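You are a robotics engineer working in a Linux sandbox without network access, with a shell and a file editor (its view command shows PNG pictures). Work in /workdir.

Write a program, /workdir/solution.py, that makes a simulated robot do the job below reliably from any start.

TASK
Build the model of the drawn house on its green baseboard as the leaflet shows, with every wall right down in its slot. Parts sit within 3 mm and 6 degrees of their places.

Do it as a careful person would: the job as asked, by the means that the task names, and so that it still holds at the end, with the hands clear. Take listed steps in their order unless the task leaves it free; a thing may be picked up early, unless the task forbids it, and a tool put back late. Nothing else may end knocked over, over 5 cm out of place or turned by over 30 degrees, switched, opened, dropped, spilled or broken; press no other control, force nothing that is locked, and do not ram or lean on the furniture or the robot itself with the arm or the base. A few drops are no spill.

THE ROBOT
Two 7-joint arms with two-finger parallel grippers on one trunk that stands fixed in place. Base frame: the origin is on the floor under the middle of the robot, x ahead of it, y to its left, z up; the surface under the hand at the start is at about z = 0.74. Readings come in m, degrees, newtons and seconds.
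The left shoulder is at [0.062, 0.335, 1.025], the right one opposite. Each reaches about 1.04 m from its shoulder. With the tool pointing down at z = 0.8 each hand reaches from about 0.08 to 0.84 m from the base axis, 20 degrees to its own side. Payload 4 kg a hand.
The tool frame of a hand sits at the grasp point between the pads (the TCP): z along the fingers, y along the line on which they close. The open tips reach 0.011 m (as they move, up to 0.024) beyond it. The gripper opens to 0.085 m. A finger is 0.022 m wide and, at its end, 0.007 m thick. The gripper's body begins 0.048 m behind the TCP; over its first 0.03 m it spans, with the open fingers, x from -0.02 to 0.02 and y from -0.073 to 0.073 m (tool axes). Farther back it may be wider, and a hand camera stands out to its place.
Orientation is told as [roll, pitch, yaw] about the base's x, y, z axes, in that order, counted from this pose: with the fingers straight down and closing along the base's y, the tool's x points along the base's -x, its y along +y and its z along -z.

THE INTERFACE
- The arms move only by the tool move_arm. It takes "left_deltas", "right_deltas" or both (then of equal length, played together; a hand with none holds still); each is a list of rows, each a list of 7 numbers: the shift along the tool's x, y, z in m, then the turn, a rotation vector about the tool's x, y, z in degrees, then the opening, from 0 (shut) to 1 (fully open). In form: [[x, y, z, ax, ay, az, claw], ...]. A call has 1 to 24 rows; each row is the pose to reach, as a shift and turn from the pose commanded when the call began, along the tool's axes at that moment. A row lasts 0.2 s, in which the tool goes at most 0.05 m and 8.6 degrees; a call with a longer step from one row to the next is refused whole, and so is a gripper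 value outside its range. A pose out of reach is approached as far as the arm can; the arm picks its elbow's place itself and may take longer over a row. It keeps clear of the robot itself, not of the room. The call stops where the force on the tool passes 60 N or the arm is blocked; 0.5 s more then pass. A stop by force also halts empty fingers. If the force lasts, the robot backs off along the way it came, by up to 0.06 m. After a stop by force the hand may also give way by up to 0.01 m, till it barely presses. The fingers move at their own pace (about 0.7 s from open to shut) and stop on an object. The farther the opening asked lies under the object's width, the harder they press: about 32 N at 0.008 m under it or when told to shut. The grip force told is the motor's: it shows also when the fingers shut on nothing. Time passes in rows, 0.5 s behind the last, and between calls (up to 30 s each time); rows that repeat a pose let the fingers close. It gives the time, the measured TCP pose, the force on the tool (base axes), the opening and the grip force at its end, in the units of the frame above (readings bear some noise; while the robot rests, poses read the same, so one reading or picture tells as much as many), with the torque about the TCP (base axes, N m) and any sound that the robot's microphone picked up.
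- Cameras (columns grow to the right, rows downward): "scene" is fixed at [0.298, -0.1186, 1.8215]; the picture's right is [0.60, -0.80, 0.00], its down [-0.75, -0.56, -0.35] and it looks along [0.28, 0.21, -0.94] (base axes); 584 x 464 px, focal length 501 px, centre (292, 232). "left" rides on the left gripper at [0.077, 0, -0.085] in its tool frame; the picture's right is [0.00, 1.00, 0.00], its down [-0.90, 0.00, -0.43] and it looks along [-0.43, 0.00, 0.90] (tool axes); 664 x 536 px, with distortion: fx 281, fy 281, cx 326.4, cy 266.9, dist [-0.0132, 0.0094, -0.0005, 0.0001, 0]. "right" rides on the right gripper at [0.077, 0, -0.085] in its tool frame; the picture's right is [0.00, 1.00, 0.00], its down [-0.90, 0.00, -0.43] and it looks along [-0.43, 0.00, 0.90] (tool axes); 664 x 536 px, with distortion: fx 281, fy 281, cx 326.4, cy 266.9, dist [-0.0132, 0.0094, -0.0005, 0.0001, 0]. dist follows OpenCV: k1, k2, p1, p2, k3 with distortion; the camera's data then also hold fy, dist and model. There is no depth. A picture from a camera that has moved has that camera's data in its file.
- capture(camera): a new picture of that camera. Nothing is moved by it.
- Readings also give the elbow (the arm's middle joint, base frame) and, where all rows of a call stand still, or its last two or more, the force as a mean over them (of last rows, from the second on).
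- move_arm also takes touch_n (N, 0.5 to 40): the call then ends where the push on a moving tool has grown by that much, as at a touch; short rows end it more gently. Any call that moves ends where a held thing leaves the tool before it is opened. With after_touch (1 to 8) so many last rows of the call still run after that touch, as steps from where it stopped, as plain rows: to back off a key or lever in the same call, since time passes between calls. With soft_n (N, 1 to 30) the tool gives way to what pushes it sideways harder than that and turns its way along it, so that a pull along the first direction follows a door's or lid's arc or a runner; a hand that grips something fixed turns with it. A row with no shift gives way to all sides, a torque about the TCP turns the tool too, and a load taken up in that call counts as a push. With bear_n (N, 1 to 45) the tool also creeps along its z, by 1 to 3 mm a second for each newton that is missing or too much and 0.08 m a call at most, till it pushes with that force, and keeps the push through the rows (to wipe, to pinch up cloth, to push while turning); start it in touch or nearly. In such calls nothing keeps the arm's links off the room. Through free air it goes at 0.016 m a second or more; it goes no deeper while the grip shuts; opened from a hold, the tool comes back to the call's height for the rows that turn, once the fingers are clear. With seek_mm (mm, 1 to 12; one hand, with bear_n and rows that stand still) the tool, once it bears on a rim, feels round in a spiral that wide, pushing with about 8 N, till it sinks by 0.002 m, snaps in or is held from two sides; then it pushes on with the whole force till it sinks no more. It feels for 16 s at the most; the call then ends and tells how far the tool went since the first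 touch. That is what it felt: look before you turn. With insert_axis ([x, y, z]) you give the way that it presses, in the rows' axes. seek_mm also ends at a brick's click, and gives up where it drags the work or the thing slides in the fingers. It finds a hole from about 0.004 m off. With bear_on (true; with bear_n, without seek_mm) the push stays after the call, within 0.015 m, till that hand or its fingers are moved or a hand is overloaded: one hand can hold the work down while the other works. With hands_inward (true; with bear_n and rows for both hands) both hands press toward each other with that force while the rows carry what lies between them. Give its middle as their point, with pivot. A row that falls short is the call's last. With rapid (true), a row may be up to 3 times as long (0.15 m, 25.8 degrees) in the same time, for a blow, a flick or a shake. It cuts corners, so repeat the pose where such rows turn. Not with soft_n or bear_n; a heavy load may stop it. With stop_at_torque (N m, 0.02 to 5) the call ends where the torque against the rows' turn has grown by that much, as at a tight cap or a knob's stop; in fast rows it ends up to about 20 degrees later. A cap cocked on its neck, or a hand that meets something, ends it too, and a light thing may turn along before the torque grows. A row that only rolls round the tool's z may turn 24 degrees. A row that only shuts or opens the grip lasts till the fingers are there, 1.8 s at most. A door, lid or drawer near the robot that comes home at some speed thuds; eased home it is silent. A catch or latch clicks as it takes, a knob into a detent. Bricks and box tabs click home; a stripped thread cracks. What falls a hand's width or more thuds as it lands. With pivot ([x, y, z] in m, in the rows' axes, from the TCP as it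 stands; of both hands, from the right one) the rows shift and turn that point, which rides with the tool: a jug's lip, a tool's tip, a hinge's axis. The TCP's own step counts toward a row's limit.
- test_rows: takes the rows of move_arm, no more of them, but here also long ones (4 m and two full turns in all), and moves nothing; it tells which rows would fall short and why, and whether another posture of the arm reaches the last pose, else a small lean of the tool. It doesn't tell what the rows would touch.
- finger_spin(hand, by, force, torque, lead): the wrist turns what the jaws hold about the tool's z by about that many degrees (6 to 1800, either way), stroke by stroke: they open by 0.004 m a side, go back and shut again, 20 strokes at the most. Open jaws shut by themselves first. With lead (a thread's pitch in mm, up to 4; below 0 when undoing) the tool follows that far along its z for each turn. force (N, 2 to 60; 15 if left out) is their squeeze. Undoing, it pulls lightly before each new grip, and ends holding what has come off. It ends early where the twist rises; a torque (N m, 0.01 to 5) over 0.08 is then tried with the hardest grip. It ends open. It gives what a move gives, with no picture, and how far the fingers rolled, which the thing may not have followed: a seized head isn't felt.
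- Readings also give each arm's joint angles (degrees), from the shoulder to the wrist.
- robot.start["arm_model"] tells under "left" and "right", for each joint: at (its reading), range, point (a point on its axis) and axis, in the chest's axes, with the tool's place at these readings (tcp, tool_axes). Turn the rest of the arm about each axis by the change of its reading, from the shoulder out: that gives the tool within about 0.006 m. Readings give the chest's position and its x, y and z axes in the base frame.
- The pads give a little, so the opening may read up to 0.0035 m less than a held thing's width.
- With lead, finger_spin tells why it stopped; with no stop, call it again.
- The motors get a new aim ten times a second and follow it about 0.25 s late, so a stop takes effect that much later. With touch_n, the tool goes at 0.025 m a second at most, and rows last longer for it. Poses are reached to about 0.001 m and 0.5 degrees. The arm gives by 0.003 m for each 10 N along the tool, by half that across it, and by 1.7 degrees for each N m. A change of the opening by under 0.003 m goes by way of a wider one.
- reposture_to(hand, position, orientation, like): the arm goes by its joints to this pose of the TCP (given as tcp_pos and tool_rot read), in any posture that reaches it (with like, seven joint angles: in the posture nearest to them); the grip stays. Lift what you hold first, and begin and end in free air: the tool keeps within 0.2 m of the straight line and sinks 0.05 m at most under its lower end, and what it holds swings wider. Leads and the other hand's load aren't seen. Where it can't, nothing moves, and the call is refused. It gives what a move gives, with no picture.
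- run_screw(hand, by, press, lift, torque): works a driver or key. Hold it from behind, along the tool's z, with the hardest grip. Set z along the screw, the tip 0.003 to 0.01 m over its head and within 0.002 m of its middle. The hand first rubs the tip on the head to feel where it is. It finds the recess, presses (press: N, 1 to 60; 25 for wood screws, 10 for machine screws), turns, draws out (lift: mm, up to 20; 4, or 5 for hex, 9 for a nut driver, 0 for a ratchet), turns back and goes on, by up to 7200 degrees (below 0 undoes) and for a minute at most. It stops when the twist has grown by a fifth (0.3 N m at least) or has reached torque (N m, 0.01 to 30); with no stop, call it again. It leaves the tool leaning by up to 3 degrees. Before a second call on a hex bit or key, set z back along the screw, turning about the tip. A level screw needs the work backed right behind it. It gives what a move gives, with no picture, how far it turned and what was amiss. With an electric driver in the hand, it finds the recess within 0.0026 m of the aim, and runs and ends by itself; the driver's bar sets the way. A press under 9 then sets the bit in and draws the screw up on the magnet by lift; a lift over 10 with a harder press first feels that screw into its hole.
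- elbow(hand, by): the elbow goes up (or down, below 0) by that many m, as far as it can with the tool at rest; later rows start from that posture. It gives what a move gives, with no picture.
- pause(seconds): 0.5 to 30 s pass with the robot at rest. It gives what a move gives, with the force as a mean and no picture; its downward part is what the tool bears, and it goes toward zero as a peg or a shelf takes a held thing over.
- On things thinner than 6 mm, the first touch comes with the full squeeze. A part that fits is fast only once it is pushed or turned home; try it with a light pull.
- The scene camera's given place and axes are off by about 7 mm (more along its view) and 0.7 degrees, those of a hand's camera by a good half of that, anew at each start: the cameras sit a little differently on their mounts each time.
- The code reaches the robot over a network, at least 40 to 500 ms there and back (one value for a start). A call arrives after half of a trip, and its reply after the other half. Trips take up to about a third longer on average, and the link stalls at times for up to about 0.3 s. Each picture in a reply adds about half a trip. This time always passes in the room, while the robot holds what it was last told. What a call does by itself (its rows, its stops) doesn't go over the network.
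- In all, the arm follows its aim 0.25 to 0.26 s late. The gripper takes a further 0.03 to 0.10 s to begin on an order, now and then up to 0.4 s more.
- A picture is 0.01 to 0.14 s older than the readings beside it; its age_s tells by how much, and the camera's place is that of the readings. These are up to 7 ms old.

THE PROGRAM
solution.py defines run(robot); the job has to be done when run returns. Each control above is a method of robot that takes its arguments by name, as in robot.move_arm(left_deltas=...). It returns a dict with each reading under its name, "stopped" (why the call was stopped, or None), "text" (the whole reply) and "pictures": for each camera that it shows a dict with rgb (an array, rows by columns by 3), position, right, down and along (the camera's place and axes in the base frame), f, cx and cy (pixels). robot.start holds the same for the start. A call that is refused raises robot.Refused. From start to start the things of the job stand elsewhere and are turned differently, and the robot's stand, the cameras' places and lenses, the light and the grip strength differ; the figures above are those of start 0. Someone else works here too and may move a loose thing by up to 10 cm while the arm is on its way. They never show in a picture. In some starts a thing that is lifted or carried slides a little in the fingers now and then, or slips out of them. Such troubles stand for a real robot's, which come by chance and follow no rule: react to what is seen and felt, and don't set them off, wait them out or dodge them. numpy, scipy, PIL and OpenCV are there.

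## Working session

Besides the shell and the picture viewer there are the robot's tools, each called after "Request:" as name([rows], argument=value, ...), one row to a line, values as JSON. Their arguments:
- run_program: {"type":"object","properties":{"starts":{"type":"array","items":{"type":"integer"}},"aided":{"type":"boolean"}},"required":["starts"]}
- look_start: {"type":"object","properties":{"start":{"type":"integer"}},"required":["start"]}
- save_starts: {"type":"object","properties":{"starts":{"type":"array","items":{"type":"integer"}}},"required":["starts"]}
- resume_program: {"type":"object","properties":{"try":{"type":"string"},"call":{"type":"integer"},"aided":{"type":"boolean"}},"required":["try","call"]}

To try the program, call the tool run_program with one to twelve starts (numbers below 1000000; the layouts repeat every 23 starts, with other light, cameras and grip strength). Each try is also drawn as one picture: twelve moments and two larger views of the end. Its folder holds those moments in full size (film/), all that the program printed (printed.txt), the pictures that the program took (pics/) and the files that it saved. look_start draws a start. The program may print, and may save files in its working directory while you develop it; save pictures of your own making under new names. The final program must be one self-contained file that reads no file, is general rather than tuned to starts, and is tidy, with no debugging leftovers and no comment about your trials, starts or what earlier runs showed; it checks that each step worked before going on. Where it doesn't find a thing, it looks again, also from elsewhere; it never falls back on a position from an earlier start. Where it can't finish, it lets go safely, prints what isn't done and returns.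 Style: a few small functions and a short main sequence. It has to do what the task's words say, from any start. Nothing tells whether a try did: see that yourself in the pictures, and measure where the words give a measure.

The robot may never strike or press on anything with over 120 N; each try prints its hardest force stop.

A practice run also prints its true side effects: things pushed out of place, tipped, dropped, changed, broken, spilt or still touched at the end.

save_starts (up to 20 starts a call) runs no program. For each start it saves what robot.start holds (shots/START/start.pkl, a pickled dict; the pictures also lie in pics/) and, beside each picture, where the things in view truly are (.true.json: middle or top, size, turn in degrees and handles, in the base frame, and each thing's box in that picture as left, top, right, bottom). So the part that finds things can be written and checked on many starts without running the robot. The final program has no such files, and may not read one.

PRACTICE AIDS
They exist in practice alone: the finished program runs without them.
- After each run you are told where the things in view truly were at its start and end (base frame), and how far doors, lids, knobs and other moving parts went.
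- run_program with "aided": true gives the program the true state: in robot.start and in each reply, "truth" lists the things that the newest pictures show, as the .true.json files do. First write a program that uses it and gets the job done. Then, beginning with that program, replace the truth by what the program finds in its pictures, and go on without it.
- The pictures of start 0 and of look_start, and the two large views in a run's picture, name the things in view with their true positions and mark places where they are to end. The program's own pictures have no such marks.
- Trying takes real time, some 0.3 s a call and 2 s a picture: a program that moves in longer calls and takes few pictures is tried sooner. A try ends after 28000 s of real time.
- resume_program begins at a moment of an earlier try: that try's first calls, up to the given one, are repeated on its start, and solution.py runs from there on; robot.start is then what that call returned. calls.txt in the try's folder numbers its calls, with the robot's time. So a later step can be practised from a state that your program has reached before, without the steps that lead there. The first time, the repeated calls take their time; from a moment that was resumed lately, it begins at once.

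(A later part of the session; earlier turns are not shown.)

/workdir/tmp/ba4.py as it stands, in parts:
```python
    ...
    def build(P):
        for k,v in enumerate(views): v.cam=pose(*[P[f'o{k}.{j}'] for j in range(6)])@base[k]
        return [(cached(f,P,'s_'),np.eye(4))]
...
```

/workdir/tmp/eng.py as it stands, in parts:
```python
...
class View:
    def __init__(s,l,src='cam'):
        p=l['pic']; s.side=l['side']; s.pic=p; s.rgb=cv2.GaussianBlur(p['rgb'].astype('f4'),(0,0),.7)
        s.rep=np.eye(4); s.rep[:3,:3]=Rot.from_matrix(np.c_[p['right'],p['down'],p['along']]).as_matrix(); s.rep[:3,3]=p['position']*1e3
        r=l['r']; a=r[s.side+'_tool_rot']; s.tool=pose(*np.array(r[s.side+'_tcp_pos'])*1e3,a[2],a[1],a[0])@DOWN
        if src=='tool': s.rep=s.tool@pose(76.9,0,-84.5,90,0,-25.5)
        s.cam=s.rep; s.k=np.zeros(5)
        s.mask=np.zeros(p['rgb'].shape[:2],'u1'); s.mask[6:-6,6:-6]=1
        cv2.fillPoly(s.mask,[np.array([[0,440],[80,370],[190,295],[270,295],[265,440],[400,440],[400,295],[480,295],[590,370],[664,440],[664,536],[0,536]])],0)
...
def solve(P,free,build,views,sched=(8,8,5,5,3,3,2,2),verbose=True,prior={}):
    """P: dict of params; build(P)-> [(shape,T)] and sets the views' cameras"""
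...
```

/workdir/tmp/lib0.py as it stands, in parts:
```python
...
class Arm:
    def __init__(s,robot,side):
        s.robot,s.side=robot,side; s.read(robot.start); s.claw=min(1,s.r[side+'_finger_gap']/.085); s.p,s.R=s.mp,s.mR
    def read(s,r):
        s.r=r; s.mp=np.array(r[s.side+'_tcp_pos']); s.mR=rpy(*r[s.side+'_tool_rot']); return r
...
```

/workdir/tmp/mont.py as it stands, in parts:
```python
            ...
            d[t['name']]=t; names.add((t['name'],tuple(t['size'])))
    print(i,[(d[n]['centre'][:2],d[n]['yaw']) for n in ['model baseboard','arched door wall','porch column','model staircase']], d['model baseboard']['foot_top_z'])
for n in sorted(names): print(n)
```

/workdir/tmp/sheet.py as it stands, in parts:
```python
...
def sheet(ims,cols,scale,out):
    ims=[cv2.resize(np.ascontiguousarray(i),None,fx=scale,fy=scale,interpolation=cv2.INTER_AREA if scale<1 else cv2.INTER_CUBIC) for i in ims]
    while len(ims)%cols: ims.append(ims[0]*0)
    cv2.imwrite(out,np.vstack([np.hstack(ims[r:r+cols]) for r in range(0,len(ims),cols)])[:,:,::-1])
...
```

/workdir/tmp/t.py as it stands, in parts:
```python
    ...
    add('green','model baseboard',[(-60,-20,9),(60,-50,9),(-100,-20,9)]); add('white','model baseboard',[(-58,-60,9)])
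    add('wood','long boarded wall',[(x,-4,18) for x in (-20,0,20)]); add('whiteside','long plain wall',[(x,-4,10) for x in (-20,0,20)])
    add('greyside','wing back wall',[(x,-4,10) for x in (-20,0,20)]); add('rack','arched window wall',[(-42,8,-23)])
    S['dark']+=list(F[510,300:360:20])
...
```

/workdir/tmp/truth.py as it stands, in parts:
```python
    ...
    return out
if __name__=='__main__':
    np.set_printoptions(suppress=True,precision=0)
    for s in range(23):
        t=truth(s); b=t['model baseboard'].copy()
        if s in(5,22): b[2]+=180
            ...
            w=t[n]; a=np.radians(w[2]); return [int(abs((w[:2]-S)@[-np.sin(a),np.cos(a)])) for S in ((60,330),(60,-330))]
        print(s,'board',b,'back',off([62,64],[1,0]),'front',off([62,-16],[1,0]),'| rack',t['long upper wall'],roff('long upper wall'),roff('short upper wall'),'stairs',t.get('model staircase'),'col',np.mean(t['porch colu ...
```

View /workdir/tmp/a.png

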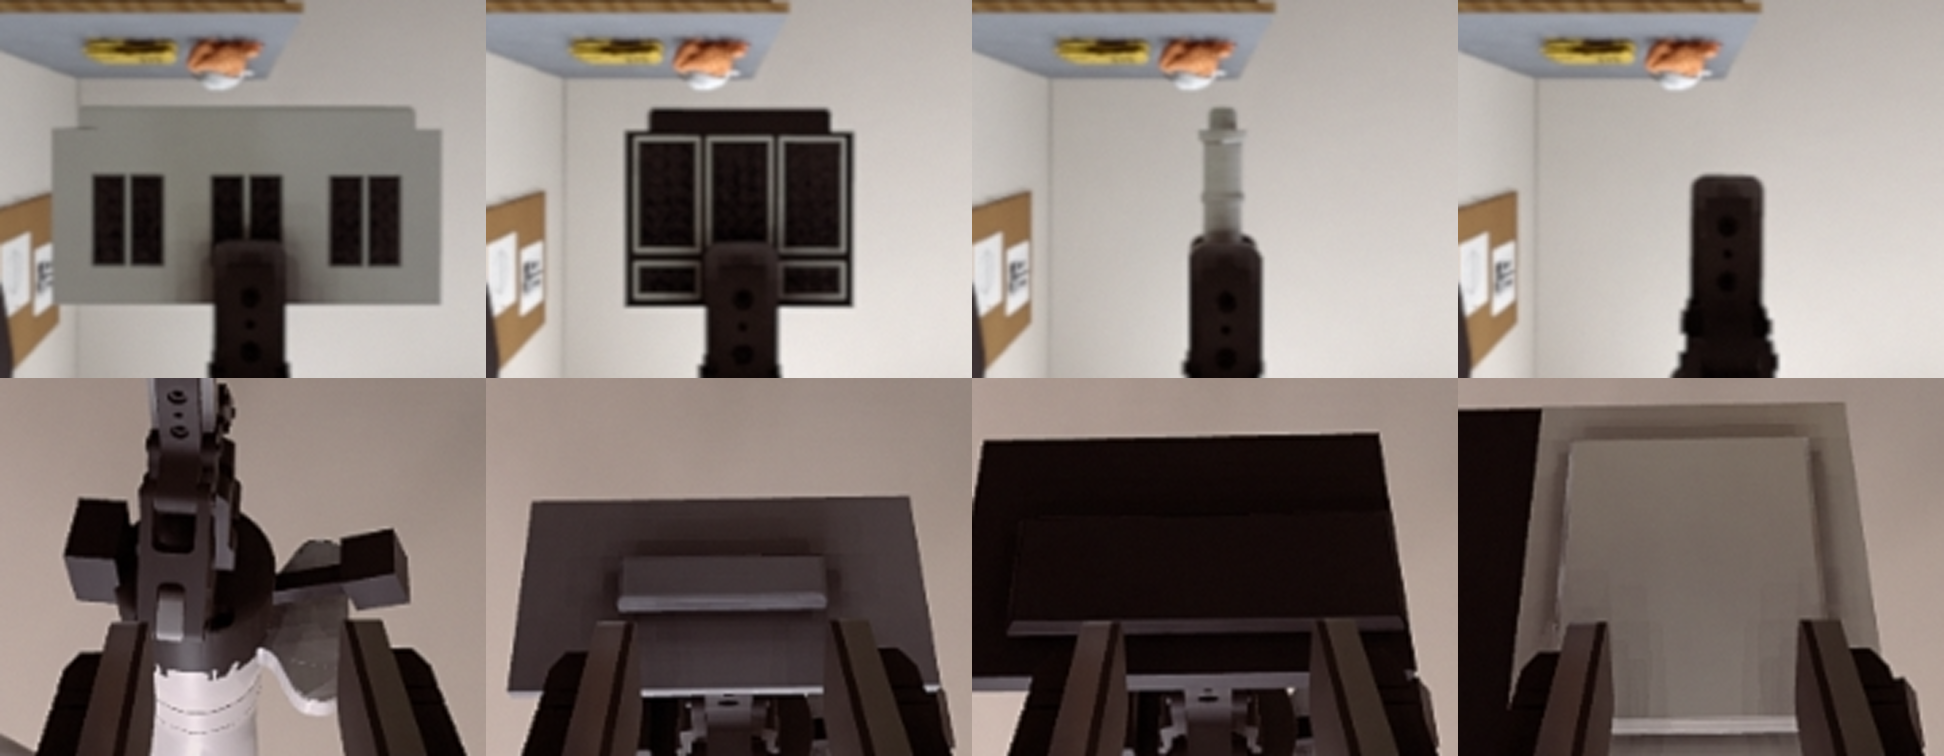

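```bash
cd /workdir && cat > src/10_geometry.py <<'E'
"""Builds the model house on its green baseboard, in the order of the leaflet.

Every part is a small model of boxes and cylinders. The models are matched to the hand cameras'
pictures, first by colour and then by their edges, and they also serve to choose grips that touch
nothing else. Lengths are in millimetres, angles in degrees, and poses are 4 x 4 matrices.
"""
from collections import namedtuple
from functools import cached_property, lru_cache
from itertools import product

import cv2
import numpy as np
from numpy.linalg import inv, norm
from scipy.spatial.transform import Rotation

TABLE_Z = 740.0
X, Y, Z = AXES = np.eye(3)


class Mishap(Exception):
    """A step did not work out."""


# ---------------------------------------------------------------- geometry

def frame(rotation=AXES, position=(0, 0, 0)):
    result = np.eye(4)
    result[:3, :3], result[:3, 3] = rotation, position
    return result


def pose(x=0, y=0, z=0, yaw=0, pitch=0, roll=0):
    return frame(Rotation.from_euler("xyz", [roll, pitch, yaw], degrees=True).as_matrix(), (x, y, z))


def turn(vector):
    return Rotation.from_rotvec(vector, degrees=True).as_matrix()


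def to_step(motion):
    """A pose as six numbers: a shift and a rotation vector."""
    return np.r_[motion[:3, 3], Rotation.from_matrix(motion[:3, :3]).as_rotvec(degrees=True)]


def from_step(step):
    return frame(turn(step[3:]), step[:3])


def shifted(place, by):
    return frame(position=by) @ place


def apply(place, points):
    return points @ place[:3, :3].T + place[:3, 3]


def unit(vectors):
    return vectors / (norm(vectors, axis=-1, keepdims=True) + 1e-12)


def angle(cosine):
    return np.degrees(np.arccos(np.clip(cosine, -1, 1)))


def ramp(value, zero, one):
    return np.clip((value - zero) / (one - zero), 0, 1)


# ---------------------------------------------------------------- shapes

BLUE, GREEN, WOOD, LIGHT, DARK = range(5)
WIDE = 999.0
CORNERS = np.array(list(product((-1, 1), repeat=3)))
CIRCLE = np.array([turn(Z * a) @ X for a in np.arange(0, 360, 22.5)])
Piece = namedtuple("Piece", "edges hull colour centre half facing")
Body = namedtuple("Body", "shape pose")


def edge(a, b, normals, widths=(WIDE, WIDE), radius=0):
    """Samples along an edge: point, direction, its two faces' normals and widths, outline radius."""
    points = np.linspace(a, b, max(1, round(norm(b - a) / 3)) + 2)[1:-1]
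    return [[*p, *unit(b - a), *normals[0], *normals[1], *widths, radius] for p in points]


def box(x, y, length, width, bottom, top, colour=DARK):
    centre, half = np.array([x, y, (bottom + top) / 2]), np.array([length, width, top - bottom]) / 2
    edges = []
    for i, a, b in product(range(3), (-1, 1), (-1, 1)):
        first, second = a * AXES[i - 1], b * AXES[i - 2]
        middle, along = centre + half * (first + second), half * AXES[i]
        edges += edge(middle - along, middle + along, (first, second), (2 * half[i - 2], 2 * half[i - 1]))
    return Piece(edges, centre + half * CORNERS, colour, centre, half, None)


def cylinder(diameter, bottom, top, colour, rim=True):
    radius = diameter / 2
    edges = [row for r in (-radius, radius) for row in edge(Z * bottom, Z * top, (Z, -Z), radius=r)]
    if rim:
        edges += [[*(n * radius + Z * top), *np.cross(Z, n), *Z, *n, WIDE, top - bottom, 0] for n in CIRCLE]
    hull = np.vstack([CIRCLE * radius + Z * z for z in (bottom, top)])
    half = np.array([0.7 * radius, 0.7 * radius, (top - bottom) / 2])
    return Piece(edges, hull, colour, hull.mean(0), half, None)


def mark(centre, length, width, colour=None, facing=Z):
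    """A flat rectangle on a face: a label, a window or the mouth of a slot."""
    hull = centre + np.array([(-1, -1), (1, -1), (1, 1), (-1, 1)]) @ [X * length, np.cross(facing, X) * width] / 2
    edges = [row for i in range(4) for row in edge(hull[i - 1], hull[i], (facing, facing))]
    return Piece(edges, hull, colour, None, None, facing)


def hole(centre, diameter):
    hull = centre + CIRCLE * diameter / 2
    edges = [[*p, *np.cross(Z, n), *Z, *Z, WIDE, WIDE, 0] for p, n in zip(hull, CIRCLE)]
    return Piece(edges, hull, None, None, None, Z)


class Shape:
    """A rigid body of pieces; the first gives its main colour, and its handle is the piece to grip."""

    def __init__(self, *pieces, handle=None):
        self.pieces, self.handle = pieces, handle or pieces[0]
        self.hull = np.vstack([p.hull for p in pieces])
        self.centres = np.array([p.centre for p in pieces if p.facing is None])
        self.halves = np.array([p.half for p in pieces if p.facing is None])
        self.middle = np.average(self.centres, 0, self.halves.prod(1))
        edges = np.array([row for p in pieces for row in p.edges])
        across = 0.2 * (edges[:, 6:9] - edges[:, 9:12])
        seam = (self.holds(edges[:, :3] + across) | self.holds(edges[:, :3] - across)) & across.any(1)
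        self.edges = edges[~seam]

    def holds(self, points):
        return (abs(points[:, None] - self.centres) < self.halves + 0.01).all(2).any(1)


class Solids:
    """The boxes of several bodies, for distances and lines of sight."""

    def __init__(self, bodies):
        frames = [(inv(body.pose), body.shape) for body in bodies]
        self.rotations = np.array([f[:3, :3] for f, shape in frames for _ in shape.centres])
        self.offsets = np.vstack([f[:3, 3] - shape.centres for f, shape in frames])[..., None]
        self.halves = np.vstack([shape.halves for _, shape in frames])[..., None]
        self.owners = [body for body in bodies for _ in body.shape.centres]

    def distance(self, points):
        outside = abs(self.rotations @ points.T + self.offsets) - self.halves
        return (norm(np.maximum(outside, 0), axis=1) + np.minimum(outside.max(1), 0)).min(0)

    def hide(self, points, eye, owner):
        """Which of the owner's points cannot be seen from the eye."""
        halves = self.halves + np.array([-0.1 if o is owner else 1.0 for o in self.owners])[:, None, None]
        start, ray = self.rotations @ points.T + self.offsets, self.rotations @ (eye - points).T + 1e-9
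        middle, spread = -start / ray, halves / abs(ray)
        return (np.maximum((middle - spread).max(1), 0) < np.minimum((middle + spread).min(1), 1)).any(0)


def corners(body):
    return apply(body.pose, body.shape.hull)


def clearance(body, others):
    """The least distance from a body to the others (below 0 where they overlap), up to 20."""
    low, high = corners(body).min(0) - 20, corners(body).max(0) + 20
    near = [o for o in others if (corners(o).max(0) > low).all() and (corners(o).min(0) < high).all()]
    if not near:
        return 20.0
    own, theirs = (np.vstack([apply(b.pose, b.shape.edges[:, :3]) for b in group]) for group in ([body], near))
    return min(20.0, Solids(near).distance(own).min(), Solids([body]).distance(theirs).min())


E
cat > src/20_kit.py <<'E'
# ---------------------------------------------------------------- the kit

Wall = namedtuple("Wall", "length tab colour in_rack in_house")
GROUND_WALLS = {
    "tall glazed wall": Wall(70, 56, DARK, (61, -75), (110, 24, 90)),
    "short plain wall": Wall(70, 50, LIGHT, (61, 125), (14, 24, 90)),
    "arched door wall": Wall(57, 43, WOOD, (61, 25), (85.5, -16, 0)),
    "arched window wall": Wall(46, 32, WOOD, (61, -125), (33, -16, 0)),
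    "long plain wall": Wall(104, 88, LIGHT, (-61, -25), (62, 64, 0)),
    "wing end wall": Wall(34, 22, LIGHT, (61, -25), (-106, 34, 90)),
    "wing window wall": Wall(119, 103, LIGHT, (-61, -125), (-50.5, 12, 0)),
    "wing back wall": Wall(119, 96, LIGHT, (-61, 25), (-50.5, 56, 0)),
}
UPPER_WALLS = {
    "low glazed wall": Wall(70, 44, DARK, (61, 75), (48, 22, 90)),
    "short upper wall": Wall(70, 38, LIGHT, (-61, 125), (-48, 22, 90)),
    "long boarded wall": Wall(104, 80, WOOD, (-61, -75), (0, -18, 0)),
    "long upper wall": Wall(104, 72, LIGHT, (-61, 75), (0, 62, 0)),
}
COLUMNS = {"left column": (-25, (20, -56)), "right column": (25, (104, -56))}


def slots(walls, z):
    sizes = [(9, w.tab + 1) if w.in_house[2] else (w.tab + 1, 9) for w in walls.values()]
    return [mark((*w.in_house[:2], z), *size) for w, size in zip(walls.values(), sizes)]


BOARD = Shape(box(0, 0, 260, 164, 0, 18, GREEN), mark((-68, -60, 18), 90, 20, LIGHT), mark((62, 24, 18), 41, 17),
              *slots(GROUND_WALLS, 18), *(hole((*place, 18), 9.6) for _, place in COLUMNS.values()))
RACK = Shape(box(-10, 0, 234, 286, 0, 14, WOOD))
HOLDER = Shape(box(0, 0, 86, 36, 0, 14, WOOD), *(hole((x, 0, 14), 9.6) for x, _ in COLUMNS.values()))
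COLUMN = Shape(cylinder(12, 10, 58, LIGHT, rim=False), cylinder(8.6, 0, 7, LIGHT, rim=False),
               cylinder(15, 7, 10, LIGHT), cylinder(15, 58, 61, LIGHT), handle=cylinder(15, 7, 61, LIGHT))
STAIRS = Shape(*(box(5 * i - 17.5, 0, 5, 16, 0, 13.5 + 5.5 * i, WOOD) for i in range(8)),
               handle=box(8, 0, 24, 16, 0, 46))
PORCH_DECK = Shape(box(0, 0, 116, 140, 5, 17, LIGHT), box(0, 22, 87, 71, 0, 5, LIGHT),
                   box(0, 22, 20, 24, 17, 39, WOOD), *slots(UPPER_WALLS, 17), handle=box(0, 22, 20, 24, 17, 39))
WING_DECK = Shape(box(0, 0, 118.5, 74, 5, 17), box(6.75, 9, 103, 35, 0, 5),
                  box(6.75, 9, 56, 14, 17, 32, WOOD), handle=box(6.75, 9, 56, 14, 17, 32))
STOREY = Shape(box(0, 0, 116, 52, 0, 40, LIGHT), mark((0, 0, 40), 57, 15),
               *(mark((22 * i, -26, 21), 15, 22, DARK, -Y) for i in range(-2, 3)))
WING_ROOF = Shape(box(0, 0, 112, 58, 7, 12, LIGHT), box(0, 0, 56, 14, 0, 7, LIGHT), box(0, 0, 38, 16, 12, 26, LIGHT),
                  mark((0, 0, 26), 34, 11.5, DARK), handle=box(0, 0, 38, 16, 12, 26))
MAIN_ROOF = Shape(box(0, 0, 110, 94, 5, 11), box(0, 0, 87, 71, 0, 5), cylinder(24, 11, 28, LIGHT),
                  handle=cylinder(24, 11, 28, LIGHT))


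class Thing:
    """A shape that rides on its base (a thing or a hand), or stands by itself; local is None while it is lost."""

    def __init__(self, name, shape, base=None, local=None):
        self.name, self.shape, self.base, self.local = name, shape, base, local

    @property
    def known(self):
        return self.local is not None and (self.base is None or self.base.known)

    @property
    def pose(self):
        return self.base.pose @ self.local if self.base else self.local

    @property
    def middle(self):
        return apply(self.pose, self.shape.middle)

    @property
    def chain(self):
        """The thing itself, then all that it rides on."""
        return [self] + (self.base.chain if self.base else [])

    def put(self, place, base=None):
        self.base, self.local = base, inv(base.pose) @ place if base else place


class Part(Thing):
    """A thing that belongs at a place on its seat, goes in by some depth and fits in so many ways round."""

    def __init__(self, name, shape, seat, place, depth, ways, base=None, local=None):
        super().__init__(name, shape, base, local)
        self.seat, self.depth = seat, depth
        self.places = np.array([place @ pose(yaw=360 * i / ways) for i in range(ways)])


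def wall_parts(walls, height, rack, seat, foot):
    return [Part(name, Shape(box(0, 0, w.length, 8, 7, height, w.colour), box(0, 0, w.tab, 8, 0, 7, w.colour)),
                 seat, pose(*w.in_house[:2], foot, w.in_house[2]), 7, 2, rack, pose(*w.in_rack, 7))
            for name, w in walls.items()]


def make_kit():
    """The board, the rack and the column holder, and then the parts in the leaflet's order."""
    board, rack, holder = Thing("baseboard", BOARD), Thing("wall rack", RACK), Thing("column holder", HOLDER)
    wing_deck = Part("wing deck", WING_DECK, board, pose(-55.75, 25, 67), 5, 1)
    porch_deck = Part("porch deck", PORCH_DECK, board, pose(62, 2, 67), 5, 1)
    storey = Part("wing storey", STOREY, wing_deck, pose(6.75, 9, 17), 15, 1)
    return [board, rack, holder], [
        Part("staircase", STAIRS, board, pose(62, 24, 10), 8, 1),
        *wall_parts(GROUND_WALLS, 61, rack, board, 11),
        *(Part(name, COLUMN, board, pose(*place, 11), 7, 16, holder, pose(x, 0, 7))
          for name, (x, place) in COLUMNS.items()),
        wing_deck,
        porch_deck,
        *wall_parts(UPPER_WALLS, 55, rack, porch_deck, 10),
        storey,
        Part("wing roof", WING_ROOF, storey, pose(0, 0, 33), 7, 2),
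        Part("main roof", MAIN_ROOF, porch_deck, pose(0, 22, 60), 5, 2),
    ]


E
cat > src/30_vision.py <<'E'
# ---------------------------------------------------------------- seeing

CELL = 3.0
PLAN_ORIGIN = np.array([0.0, -1100.0])
PLAN = np.dstack([*np.mgrid[0:420, 0:734] * CELL, np.full((420, 734), TABLE_Z)]) + [*PLAN_ORIGIN, 0]
COARSE, FINE = (10, 10, 7, 7, 5, 3, 2, 2), (5, 4, 3, 2, 2)

# How far a pose may be off: along x, y, z and about x, y, z.
SLIDING = (20, 20, 0.3, 0.1, 0.1, 10)
TUMBLED = (10, 10, 10, 10, 10, 10)
SEATED = (1, 1, 1, 1, 1, 1)
GRIPPED = (3, 0.4, 3, 0.5, 4, 0.7)
CAMERA_JITTER = (0.3, 0.3, 0.3, 0.08, 0.08, 0.08)
CAMERA_MOUNT = (8, 8, 8, 1, 1, 1)


class View:
    """A picture with its camera's pose, and the hands that hide things in it."""

    def __init__(self, picture, camera, hands):
        self.picture, self.pose, self.hands = picture, camera, hands
        self.rgb = cv2.GaussianBlur(picture["rgb"].astype("f4"), (0, 0), 0.7)

    @property
    def eye(self):
        return self.pose[:3, 3]

    def pixels(self, points):
        lens, local = self.picture, (points - self.eye) @ self.pose[:3, :3]
        a, b = (np.clip(local[..., i] / np.maximum(local[..., 2], 1), -3, 3) for i in (0, 1))
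        k1, k2, p1, p2, k3 = lens["dist"]
        r = a * a + b * b
        radial = 1 + r * (k1 + r * (k2 + r * k3))
        return np.stack([lens["f"] * (a * radial + 2 * p1 * a * b + p2 * (r + 2 * a * a)) + lens["cx"],
                         lens["fy"] * (b * radial + 2 * p2 * a * b + p1 * (r + 2 * b * b)) + lens["cy"]], -1)

    def cells(self, points):
        """Where points appear on the plan of the table, as row and column."""
        rays = points - self.eye
        on_table = self.eye + rays * (TABLE_Z - self.eye[2]) / np.minimum(rays[:, 2:], -1)
        return (on_table[:, :2] - PLAN_ORIGIN) / CELL

    @cached_property
    def colours(self):
        """How well each pixel fits each colour (0 to 1), judged against the blue of the table."""
        logs = np.log(self.rgb + 8)
        bluish = (logs[..., 2] > logs[..., 0] + 0.2) & (logs[..., 1] > logs[..., 0] + 0.04)
        table = np.median(logs[bluish], 0) if bluish.any() else np.log([100, 120, 160])
        red, green, blue = (logs - table).transpose(2, 0, 1)
        warmth, tint, light = (red - blue) / (table[2] - table[0]), green - (red + blue) / 2, (red + green + blue) / 3
        is_blue, is_green = ramp(warmth, 0.55, 0.3), ramp(tint, 0.15, 0.22) * ramp(warmth, 2.4, 1.9)
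        other = (1 - is_blue) * (1 - is_green)
        return np.float32([is_blue, is_green, other * ramp(warmth, 1.5, 1.9) * ramp(tint, -0.02, 0.03),
                           other * ramp(warmth, 1.9, 1.5) * ramp(light, -0.5, -0.25),
                           other * ramp(warmth, 2.4, 1.9) * ramp(light, -0.25, -0.5)])

    @cached_property
    def plan(self):
        """The colours as seen on the plane of the table: 1 fits, -1 does not, 0 is out of sight."""
        open_sight = np.ones(self.rgb.shape[:2], "f4")
        for piece in self.hands[0].shape.pieces:
            points = apply(self.hands[0].pose, piece.hull)
            if ((points - self.eye) @ self.pose[:3, 2]).min() > 5:
                fill(open_sight, self.pixels(points), 0)
        lookup = self.pixels(PLAN).astype("f4")
        return np.array([cv2.remap((2 * fits - 1) * open_sight, lookup, None, cv2.INTER_LINEAR)
                         for fits in self.colours])


def fill(canvas, pixels, value):
    cv2.fillConvexPoly(canvas, cv2.convexHull(np.int32(pixels * 16)), value, shift=4)


def visible_edges(view, thing, solids):
    """The thing's edge points that should show clearly, their pixels, and the edges' normals in the picture."""
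    place, edges = thing.pose, thing.shape.edges
    along, first, second = (edges[:, i:i + 3] @ place[:3, :3].T for i in (3, 6, 9))
    points = apply(place, edges[:, :3])
    points += edges[:, 14:] * unit(np.cross(along, view.eye - points))
    pixels = view.pixels(points)
    tangents = view.pixels(points + along) - pixels
    normals = unit(tangents)[:, ::-1] * [1, -1]
    faced, grazed = False, False
    for face, inward, width in ((first, -second, edges[:, 12]), (second, -first, edges[:, 13])):
        facing = ((view.eye - points) * face).sum(1) > 0
        breadth = abs(((view.pixels(points + inward) - pixels) * normals).sum(1)) * width
        faced, grazed = faced | facing, grazed | facing & (width < WIDE) & (0.5 < breadth) & (breadth < 3.5)
    framed = ((pixels > 6) & (pixels < np.array(view.rgb.shape[1::-1]) - 7)).all(1)
    shown = np.flatnonzero(faced & ~grazed & framed & (norm(tangents, axis=1) > 0.25))
    shown = shown[~solids.hide(points[shown], view.eye, thing)]
    return points[shown], pixels[shown], normals[shown]


def nearest_edges(view, pixels, normals, reach):
    """How far along each normal the picture has an edge, and how distinct it is (0 to 1)."""
    if not len(pixels):
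        return np.zeros(0), np.zeros(0)
    steps = np.arange(-reach - 1, reach + 1.1, 0.5)
    lines = pixels[:, None] + normals[:, None] * steps[:, None]
    sideways = normals[:, None, ::-1] * [1, -1]
    profile = np.mean([cv2.remap(view.rgb, np.float32(lines + i * sideways), None, cv2.INTER_CUBIC,
                                 borderMode=cv2.BORDER_REPLICATE) for i in (-1, 0, 1)], 0)
    slope = norm(profile[:, 2:] - profile[:, :-2], axis=2)
    before, peak, after, steps = slope[:, :-2], slope[:, 1:-1], slope[:, 2:], steps[2:-2]
    merit = np.sqrt(peak) * np.exp(-(steps / reach) ** 2) * ((peak > before) & (peak >= after) & (peak > 4))
    best = np.arange(len(pixels)), merit.argmax(1)
    between = 0.25 * (before - after)[best] / np.minimum((before - 2 * peak + after)[best], -1e-6)
    found = merit[best] > 0
    return found * (steps[best[1]] + between), found * np.minimum(peak[best] / 15, 1)


def sensitivity(points, gradients, centre):
    """How edge offsets change as the points make a small step in the given frame."""
    local = gradients @ centre[:3, :3]
    return np.hstack([local, np.radians(np.cross(apply(inv(centre), points), local))])


def edge_equations(views, things, loose, reach):
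    """For each edge point: its sensitivity to the loose things, each camera and the mount; its offset and weight."""
    movers, equations = list(loose), []
    for number, view in enumerate(views):
        solids = Solids(things + view.hands)
        for thing in things:
            mover = next((link for link in thing.chain if link in loose), None)
            if mover:
                points, pixels, normals = visible_edges(view, thing, solids)
                gradients = np.stack([((view.pixels(points + a) - pixels) * normals).sum(1) for a in AXES], 1)
                rows = np.zeros((len(points), len(movers) + len(views) + 1, 6))
                rows[:, movers.index(mover)] = sensitivity(points, gradients, loose[mover][0])
                rows[:, len(movers) + number] = rows[:, -1] = -sensitivity(points, gradients, view.pose)
                equations.append((rows, *nearest_edges(view, pixels, normals, reach)))
    return [np.concatenate(column) for column in zip(*equations)]


def fit(views, things, loose, reaches=FINE, mount_doubt=(0,) * 6):
    """Moves the loose things {thing: (frame, doubt)} till their edges meet the pictures'.

    Returns the correction of the camera's mount, where that is in doubt too.
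    """
    doubts = np.array([doubt for _, doubt in loose.values()] + [CAMERA_JITTER] * len(views) + [mount_doubt])
    places, cameras, steps = [t.pose for t in loose], [v.pose for v in views], np.zeros(doubts.size)
    for reach in reaches:
        rows, offsets, weights = edge_equations(views, things, loose, reach)
        rows = (rows * doubts).reshape(-1, doubts.size)
        offsets = offsets + rows @ steps
        for scale in (0.6, 0.4, 0.3, 0.2, 0.2, 0.2):
            weighted = rows.T * weights / (1 + ((offsets - rows @ steps) / (scale * reach)) ** 2)
            steps = np.linalg.solve(weighted @ rows + np.eye(doubts.size), weighted @ offsets)
        motions = [from_step(step) for step in steps.reshape(-1, 6) * doubts]
        for (thing, (centre, _)), place, motion in zip(loose.items(), places, motions):
            thing.put(centre @ motion @ inv(centre) @ place, thing.base)
        for view, camera, motion in zip(views, cameras, motions[len(loose):]):
            view.pose = camera @ motions[-1] @ motion
    return motions[-1]


def about(thing, doubt):
    return {thing: (frame(position=thing.middle), doubt)}


def support(views, things, group):
    """The share of the group's edges that the pictures bear out, or None where too few are in sight."""
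    hits = []
    for view in views:
        solids = Solids(things + view.hands)
        for thing in group:
            offsets, weights = nearest_edges(view, *visible_edges(view, thing, solids)[1:], 2)
            hits.extend(ramp(abs(offsets), 1.2, 0.5) * ramp(weights, 0.2, 0.5))
    return np.mean(hits) if len(hits) >= 12 else None


def paint(view, bodies, corner, size):
    """The colours that the bodies would give to a part of the view's plan; -1 elsewhere."""
    canvas = np.full(size, -1, "i2")
    hulls = [(apply(body.pose, piece.hull), piece, body.pose) for body in bodies for piece in body.shape.pieces]
    hulls.sort(key=lambda h: (round(h[0][:, 2].min()), -norm(h[0].mean(0)[:2] - view.eye[:2])))
    for hull, piece, place in hulls:
        if piece.colour and (piece.facing is None or (view.eye - hull[0]) @ place[:3, :3] @ piece.facing > 0):
            fill(canvas, (view.cells(hull) - corner)[:, ::-1], piece.colour)
    return canvas


def slide(view, plan, group, place, reach):
    """Slides the painted group over the plan, up to reach cells from a place; gives the best score and place."""
    bodies = [Body(shape, place @ local) for shape, local in group]
    cells = view.cells(np.vstack([corners(body) for body in bodies]))
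    low, high = np.int32(cells.min(0)) - 4, np.int32(cells.max(0)) + 6
    if (low < reach).any() or (high + reach > plan.shape[1:]).any():
        return -1.0, place
    canvas = paint(view, bodies, low, high - low)
    window = plan[:, low[0] - reach:high[0] + reach, low[1] - reach:high[1] + reach]
    halo = cv2.dilate(np.uint8(canvas > 0), np.ones((7, 7))) > (canvas > 0)
    layers = [(window[colour], canvas == colour) for colour in np.unique(canvas)[1:]]
    layers.append(((window[BLUE] - window[group[0].shape.pieces[0].colour]) / 2, halo))
    scores = sum(cv2.matchTemplate(seen, np.float32(mask), cv2.TM_CCORR) / mask.sum() ** 0.5 for seen, mask in layers)
    best = np.array(np.unravel_index(scores.argmax(), scores.shape))
    return scores.max() / sum(mask.sum() ** 0.5 for _, mask in layers), shifted(place, [*(best - reach) * CELL, 0])


def guesses(view, group, rests, others):
    """The places where the group's colours fit best, apart from what the other things explain."""
    plan = view.plan * (paint(view, others, (0, 0), PLAN.shape[:2]) < 0)
    main = cv2.blur(np.float32(plan[group[0].shape.pieces[0].colour] > 0), (48, 48), borderType=cv2.BORDER_CONSTANT)
    least = 0.4 * np.sort(np.ptp(group[0].shape.hull, axis=0))[:2].prod() / (48 * CELL) ** 2
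    tiles = PLAN[::36, ::36][main[::36, ::36] > least]
    tiles = tiles[norm(tiles - view.eye, axis=1) < 1.6 * (view.eye[2] - TABLE_Z)]
    rough = [slide(view, plan, group, pose(*tile, yaw) @ rest, 22)
             for tile in tiles for rest in rests for yaw in range(0, 360, 12)]
    distinct = []
    for score, place in sorted(rough, key=lambda guess: -guess[0]):
        if score > 0.2 and len(distinct) < 6 and all(norm(to_step(inv(other) @ place)) > 30 for other in distinct):
            distinct.append(place)
    return [max((slide(view, plan, group, frame(turn(Z * yaw) @ place[:3, :3], place[:3, 3]), 5)
                 for yaw in range(-10, 11, 2)), key=lambda guess: guess[0]) for place in distinct]


E
cat > tmp/t1.py <<'E'
import sys,pickle,time
src=''.join(open(f'/workdir/src/{n}.py').read() for n in ('10_geometry','20_kit','30_vision'))
exec(src)
sys.path.insert(0,'tmp'); from sheet import sheet
np.set_printoptions(suppress=True,precision=2,linewidth=200)
DOWN=pose(pitch=180); CAM=pose(76.9,0,-84.3,90,0,-25.5)
def tip(gap): return np.sqrt(57.15**2-(gap/2-6)**2)-33.1
@lru_cache(None)
def gripper(gap):
    g,t=gap/2,tip(gap)
    P=[box(0,0,76,76,-310,-78),box(0,0,60,84,-78,-52),box(0,0,40,136,-84,-48),box(-44,0,28,44,-95,-52)]
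    for s in(-1,1):
        P+=[box(0,s*(g+3.5),22,7,t-38,t),box(0,s*(g+10),22,6,t-40,t-5),box(0,s*(g+14),28,28,t-60,t-38),box(0,s*(g+19)/2,39,g+7,-50,t-39)]
    return Shape(*P)
MOUNT=dict(left=pose(-1.64,-2.14,-9.45,.71,-.04,.35),right=pose(-4.86,-1.56,-4.91,0,-.29,.05))
BIAS=dict(left=np.array([-.67,.41,-.2]),right=np.array([.52,-.3,.25]))
def mk(l,cal=True):
    p=l['pic'];s=l['side']
    told=frame(Rotation.from_matrix(np.c_[p['right'],p['down'],p['along']]).as_matrix(),p['position']*1e3-BIAS[s]*cal)
    return View(p,told@MOUNT[s] if cal else told,[Body(gripper(round(l['r'][s+'_finger_gap']*1e3)),told@inv(CAM))])
def draw(v,things,scale=1,hand=False):
    im=cv2.resize(v.picture['rgb'],None,fx=scale,fy=scale,interpolation=cv2.INTER_CUBIC); S=Solids(things+v.hands)
    for t in things+(v.hands if hand else []):
        _,px,n=visible_edges(v,t,S); o,w=nearest_edges(v,px,n,2)
        for u,a,b in zip(px,o,w): cv2.circle(im,tuple((((u+.5)*scale-.5)*16).astype(int)),12,(0,255,0) if b>.2 and abs(a)<.8 else (255,0,0),-1,cv2.LINE_AA,4)
    return im
L5,L6,L7=(pickle.load(open(f'runs/00{i}_start4/log.pkl','rb')) for i in (5,6,7))
fx,parts=make_kit(); N={t.name:t for t in fx+parts}
for n,p in {'baseboard':(617.6,-58.8,-77.25),'wall rack':(561.77,261.86-15.9,-97.05),'column holder':(451.4,29.9,-93.9),'staircase':(456.28,-112.36,52.3),'main roof':(664.35,-486.04,-46),'wing roof':(542.5,-432.4,-88.1),'wing storey':(456.45,-457.84,104),'wing deck':(684.6,-304.7,34.55),'porch deck':(505.24,-281.44,-89.3)}.items(): N[n].put(pose(p[0],p[1],740,p[2]))
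things=fx+parts
if __name__=='__main__':
    ims=[]
    for n,ls in [('baseboard',L5[0:11:2]),('wall rack',L5[11:17]),('column holder',L5[17:23]),('staircase',L5[23:29]),('main roof',L6[0:6]),('wing roof',L6[6:12]),('wing storey',L6[6:18]),('wing deck',L6[18:24]),('porch deck',L6[24:30])]:
        V=[mk(l) for l in ls]; t0=time.time(); fit(V,things,about(N[n],SLIDING),COARSE)
        g=[t for t in things if N[n] in t.chain]
        print(n,to_step(N[n].pose),[np.round(support([v],things,g) or -1,2).item() for v in V],round(time.time()-t0,2))
        if n in('wall rack','wing storey'): ims.append(draw(V[0],things,1.5,True))
    sheet(ims,2,1,'tmp/a.png')
E
python tmp/t1.py
```

```text
baseboard [617.58 -58.76 739.93  -0.03   0.03 -77.24] [1.0, 1.0, 1.0, 1.0, 1.0, 0.93] 0.29
wall rack [560.4  245.64 740.06   0.01  -0.04 -97.05] [0.9, 0.87, 0.96, 0.9, 0.9, 0.94] 0.81
column holder [452.08  29.56 739.84   0.05  -0.01 -93.97] [0.75, 0.71, 0.84, 0.74, 0.77, 0.66] 0.15
staircase [ 456.89 -112.79  740.04   -0.01    0.02   52.55] [0.79, 0.81, 0.99, 0.81, 0.98, 0.92] 0.08
main roof [ 663.89 -485.76  739.83    0.02    0.01  -46.03] [0.85, 0.99, 0.8, 0.87, 0.99, 0.92] 0.1
wing roof [ 541.93 -432.08  739.89   -0.01    0.    -88.13] [0.92, 0.83, 0.92, 0.9, 0.91, 0.88] 0.11
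wing storey [ 455.86 -457.61  739.72    0.02    0.13  104.05] [0.79, 0.81, 0.79, 0.85, 0.82, 1.0, 1.0, 0.81, 0.98, 1.0, 0.76, 0.96] 0.32
wing deck [ 684.08 -304.5   739.62   -0.06   -0.01   34.52] [0.85, 0.98, 0.95, 0.96, 0.96, 0.98] 0.11
porch deck [ 504.67 -281.15  739.75   -0.01   -0.    -89.32] [0.98, 0.93, 1.0, 1.0, 0.9, 0.88] 0.19
```

View /workdir/tmp/a.png

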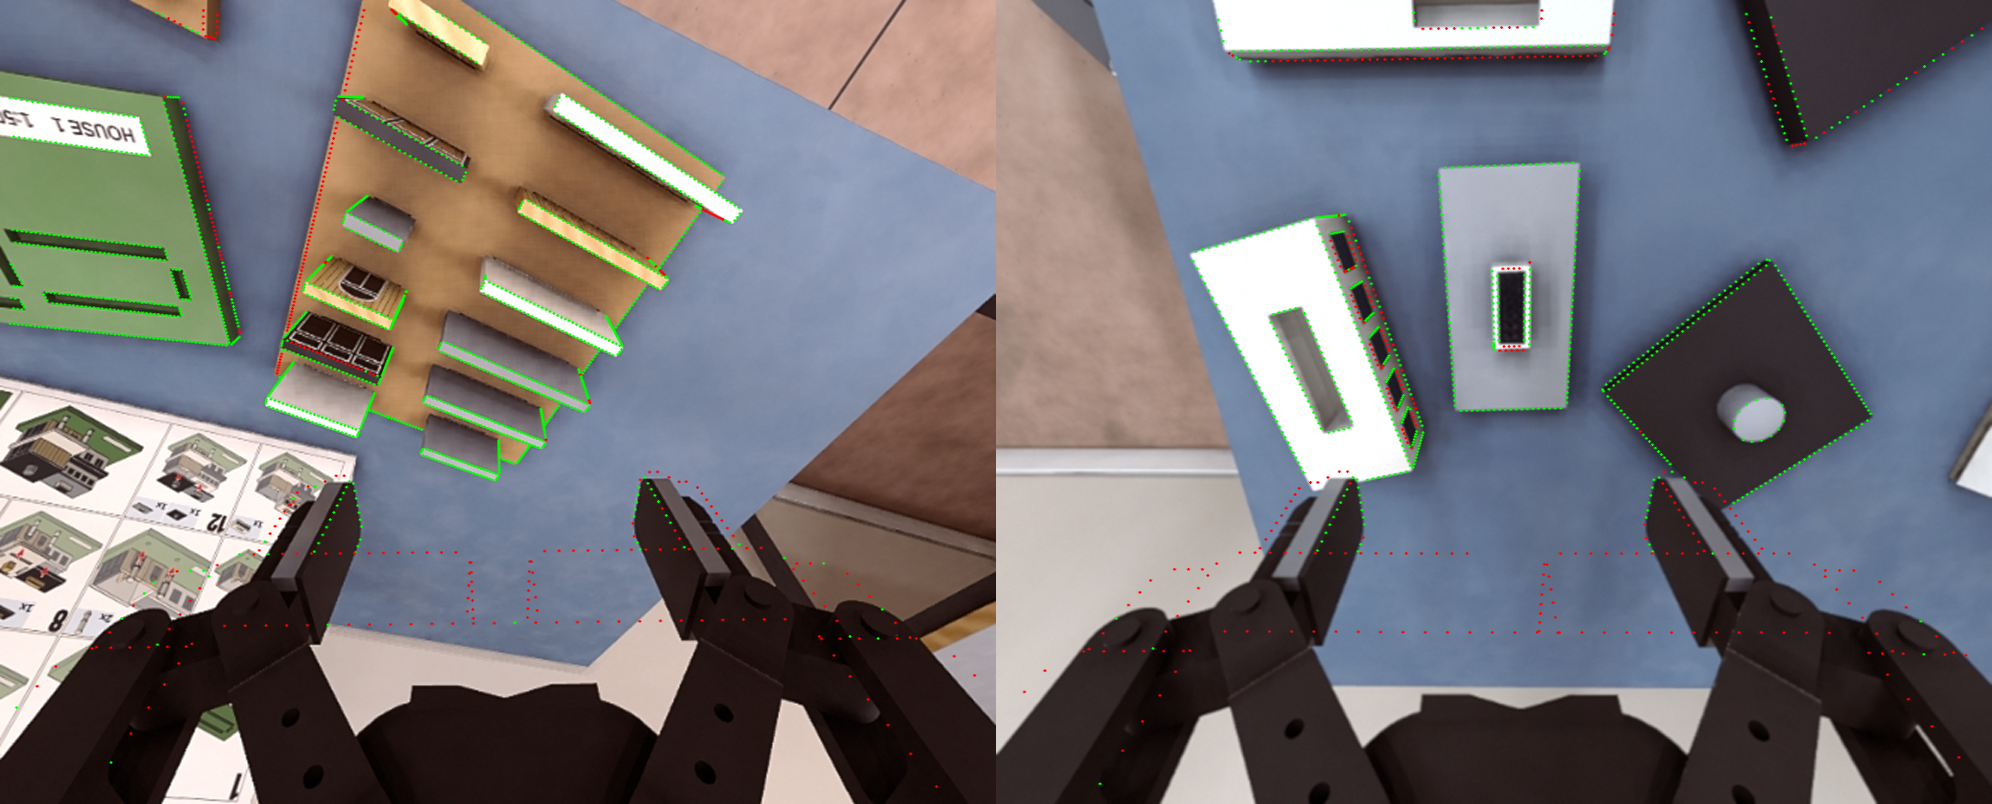

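```bash
cd /workdir && cat > tmp/t2.py <<'E'
exec(open('tmp/t1.py').read().split("if __name__")[0])
def tune(n,V,build,P,extra=None):
    t=N[n]; g=[o for o in things if t in o.chain]
    def score(P):
        t.shape=build(*P); tot=0;cnt=0
        for v in V:
            S=Solids(things+v.hands)
            for o in ([t] if n=='wall rack' else g):
                o_,w=nearest_edges(v,*visible_edges(v,o,S)[1:],4); tot+=(w/(1+(o_/.6)**2)).sum(); cnt+=len(w)
        return tot/cnt
    P=list(P)
    for step in (2,1,.5,.5,.25):
        t.shape=build(*P); fit(V,things,about(t,SLIDING))
        for i in range(len(P)):
            c=[P[:i]+[P[i]+d*step]+P[i+1:] for d in (0,-1,1,-2,2)]; P=max(c,key=score)
    print(n,P,round(score(P),3),to_step(t.pose))
M=lambda ls:[mk(l) for l in ls]
tune('wall rack',M(L5[11:17]+L5[3:4]),lambda a,b,c,d,h:Shape(box((a+b)/2,(c+d)/2,b-a,d-c,0,h,WOOD)),[-127,107,-143,143,14])
def hold(a,b,c,d,h,s):
    N['left column'].local=pose(-s,0,h-7);N['right column'].local=pose(s,0,h-7)
    return Shape(box((a+b)/2,(c+d)/2,b-a,d-c,0,h,WOOD))
tune('column holder',M(L5[17:23]),hold,[-43,43,-18,18,14,25])
tune('wing storey',M(L6[0:18]),lambda l,w,h,p,z,a,b:Shape(box(0,0,l,w,0,h,LIGHT),mark((0,0,h),57,15),*(mark((p*i,-w/2,z),a,b,DARK,-Y) for i in range(-2,3))),[116,52,40,22,21,15,22])
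tune('wing roof',M(L6[0:18]+L7[36:37]),lambda l,w,h,a,b,c,d,e:Shape(box(0,0,l,w,7,h,LIGHT),box(0,0,a,b,h,c,LIGHT),mark((0,0,c),d,e,DARK)),[112,58,12,38,16,26,34,11.5])
tune('main roof',M(L6[0:12]+L7[28:29]),lambda l,w,z,h,d,c:Shape(box(0,0,l,w,z,h),cylinder(d,h,c,LIGHT)),[110,94,5,11,24,28])
tune('wing deck',M(L6[18:30]+L7[52:53]),lambda l,w,h,x,y,a,b,c:Shape(box(0,0,l,w,5,h),box(x,y,a,b,h,c,WOOD)),[118.5,74,17,6.75,9,56,14,32])
E
python tmp/t2.py
```

```text
wall rack [-127.0, 109.0, -143.0, 143.0, 14.0] 0.965 [560.39 245.61 740.03   0.03  -0.02 -97.06]
column holder [-45.0, 45.0, -18.0, 18.0, 14.0, 25.0] 0.894 [452.07  29.48 739.48   0.08  -0.06 -93.98]
wing storey [116.0, 52.0, 40.0, 22.0, 19.0, 15.5, 22.75] 0.781 [ 455.79 -457.64  739.64    0.04    0.14  104.03]
wing roof [112.0, 58.0, 12.0, 36.0, 16.25, 26.0, 36.25, 11.5] 0.888 [ 541.96 -432.14  739.84    0.      0.01  -88.13]
main roof [110.0, 94.0, 8.5, 11.0, 24.0, 28.25] 0.828 [ 663.8  -485.81  739.83    0.05    0.06  -46.  ]
wing deck [118.5, 73.75, 17.0, 6.75, 9.0, 56.25, 14.0, 32.0] 0.777 [ 684.26 -304.65  739.39   -0.15   -0.11   34.54]
```

```bash
cd /workdir && cat > tmp/t3.py <<'E'
exec(open('tmp/t1.py').read().split("if __name__")[0])
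def rect(v,T,o,a,b,ra,rb):
    A,B=np.meshgrid(np.arange(-ra,ra,.125),np.arange(-rb,rb,.125))
    P=apply(T,np.array(o)+A[...,None]*a+B[...,None]*b)
    im=cv2.remap(v.picture['rgb'],v.pixels(P).astype('f4'),None,cv2.INTER_CUBIC)
    im[(A%5==0)&(B%1==0)&(B%5==0)]=(255,0,0); m=((A%5==0)&(B%5==0)).astype('u1'); im[cv2.dilate(m,np.ones((2,2)))>0]=(255,0,0); return im
ims=[]
for n,l,args in [('wing storey',L6[0],((0,-26,20),X,-Z)),('wing storey',L6[2],((0,-26,20),X,-Z)),('wing roof',L7[36],((0,0,26),X,Y)),('wing storey',L7[44],((0,0,40),X,Y))]:
    v=mk(l); fit([v],things,about(N[n],SLIDING)); ims.append(rect(v,N[n].pose,*args,62,30))
sheet(ims,2,1,'tmp/a.png')
E
python tmp/t3.py
```

```text
(no output)
```

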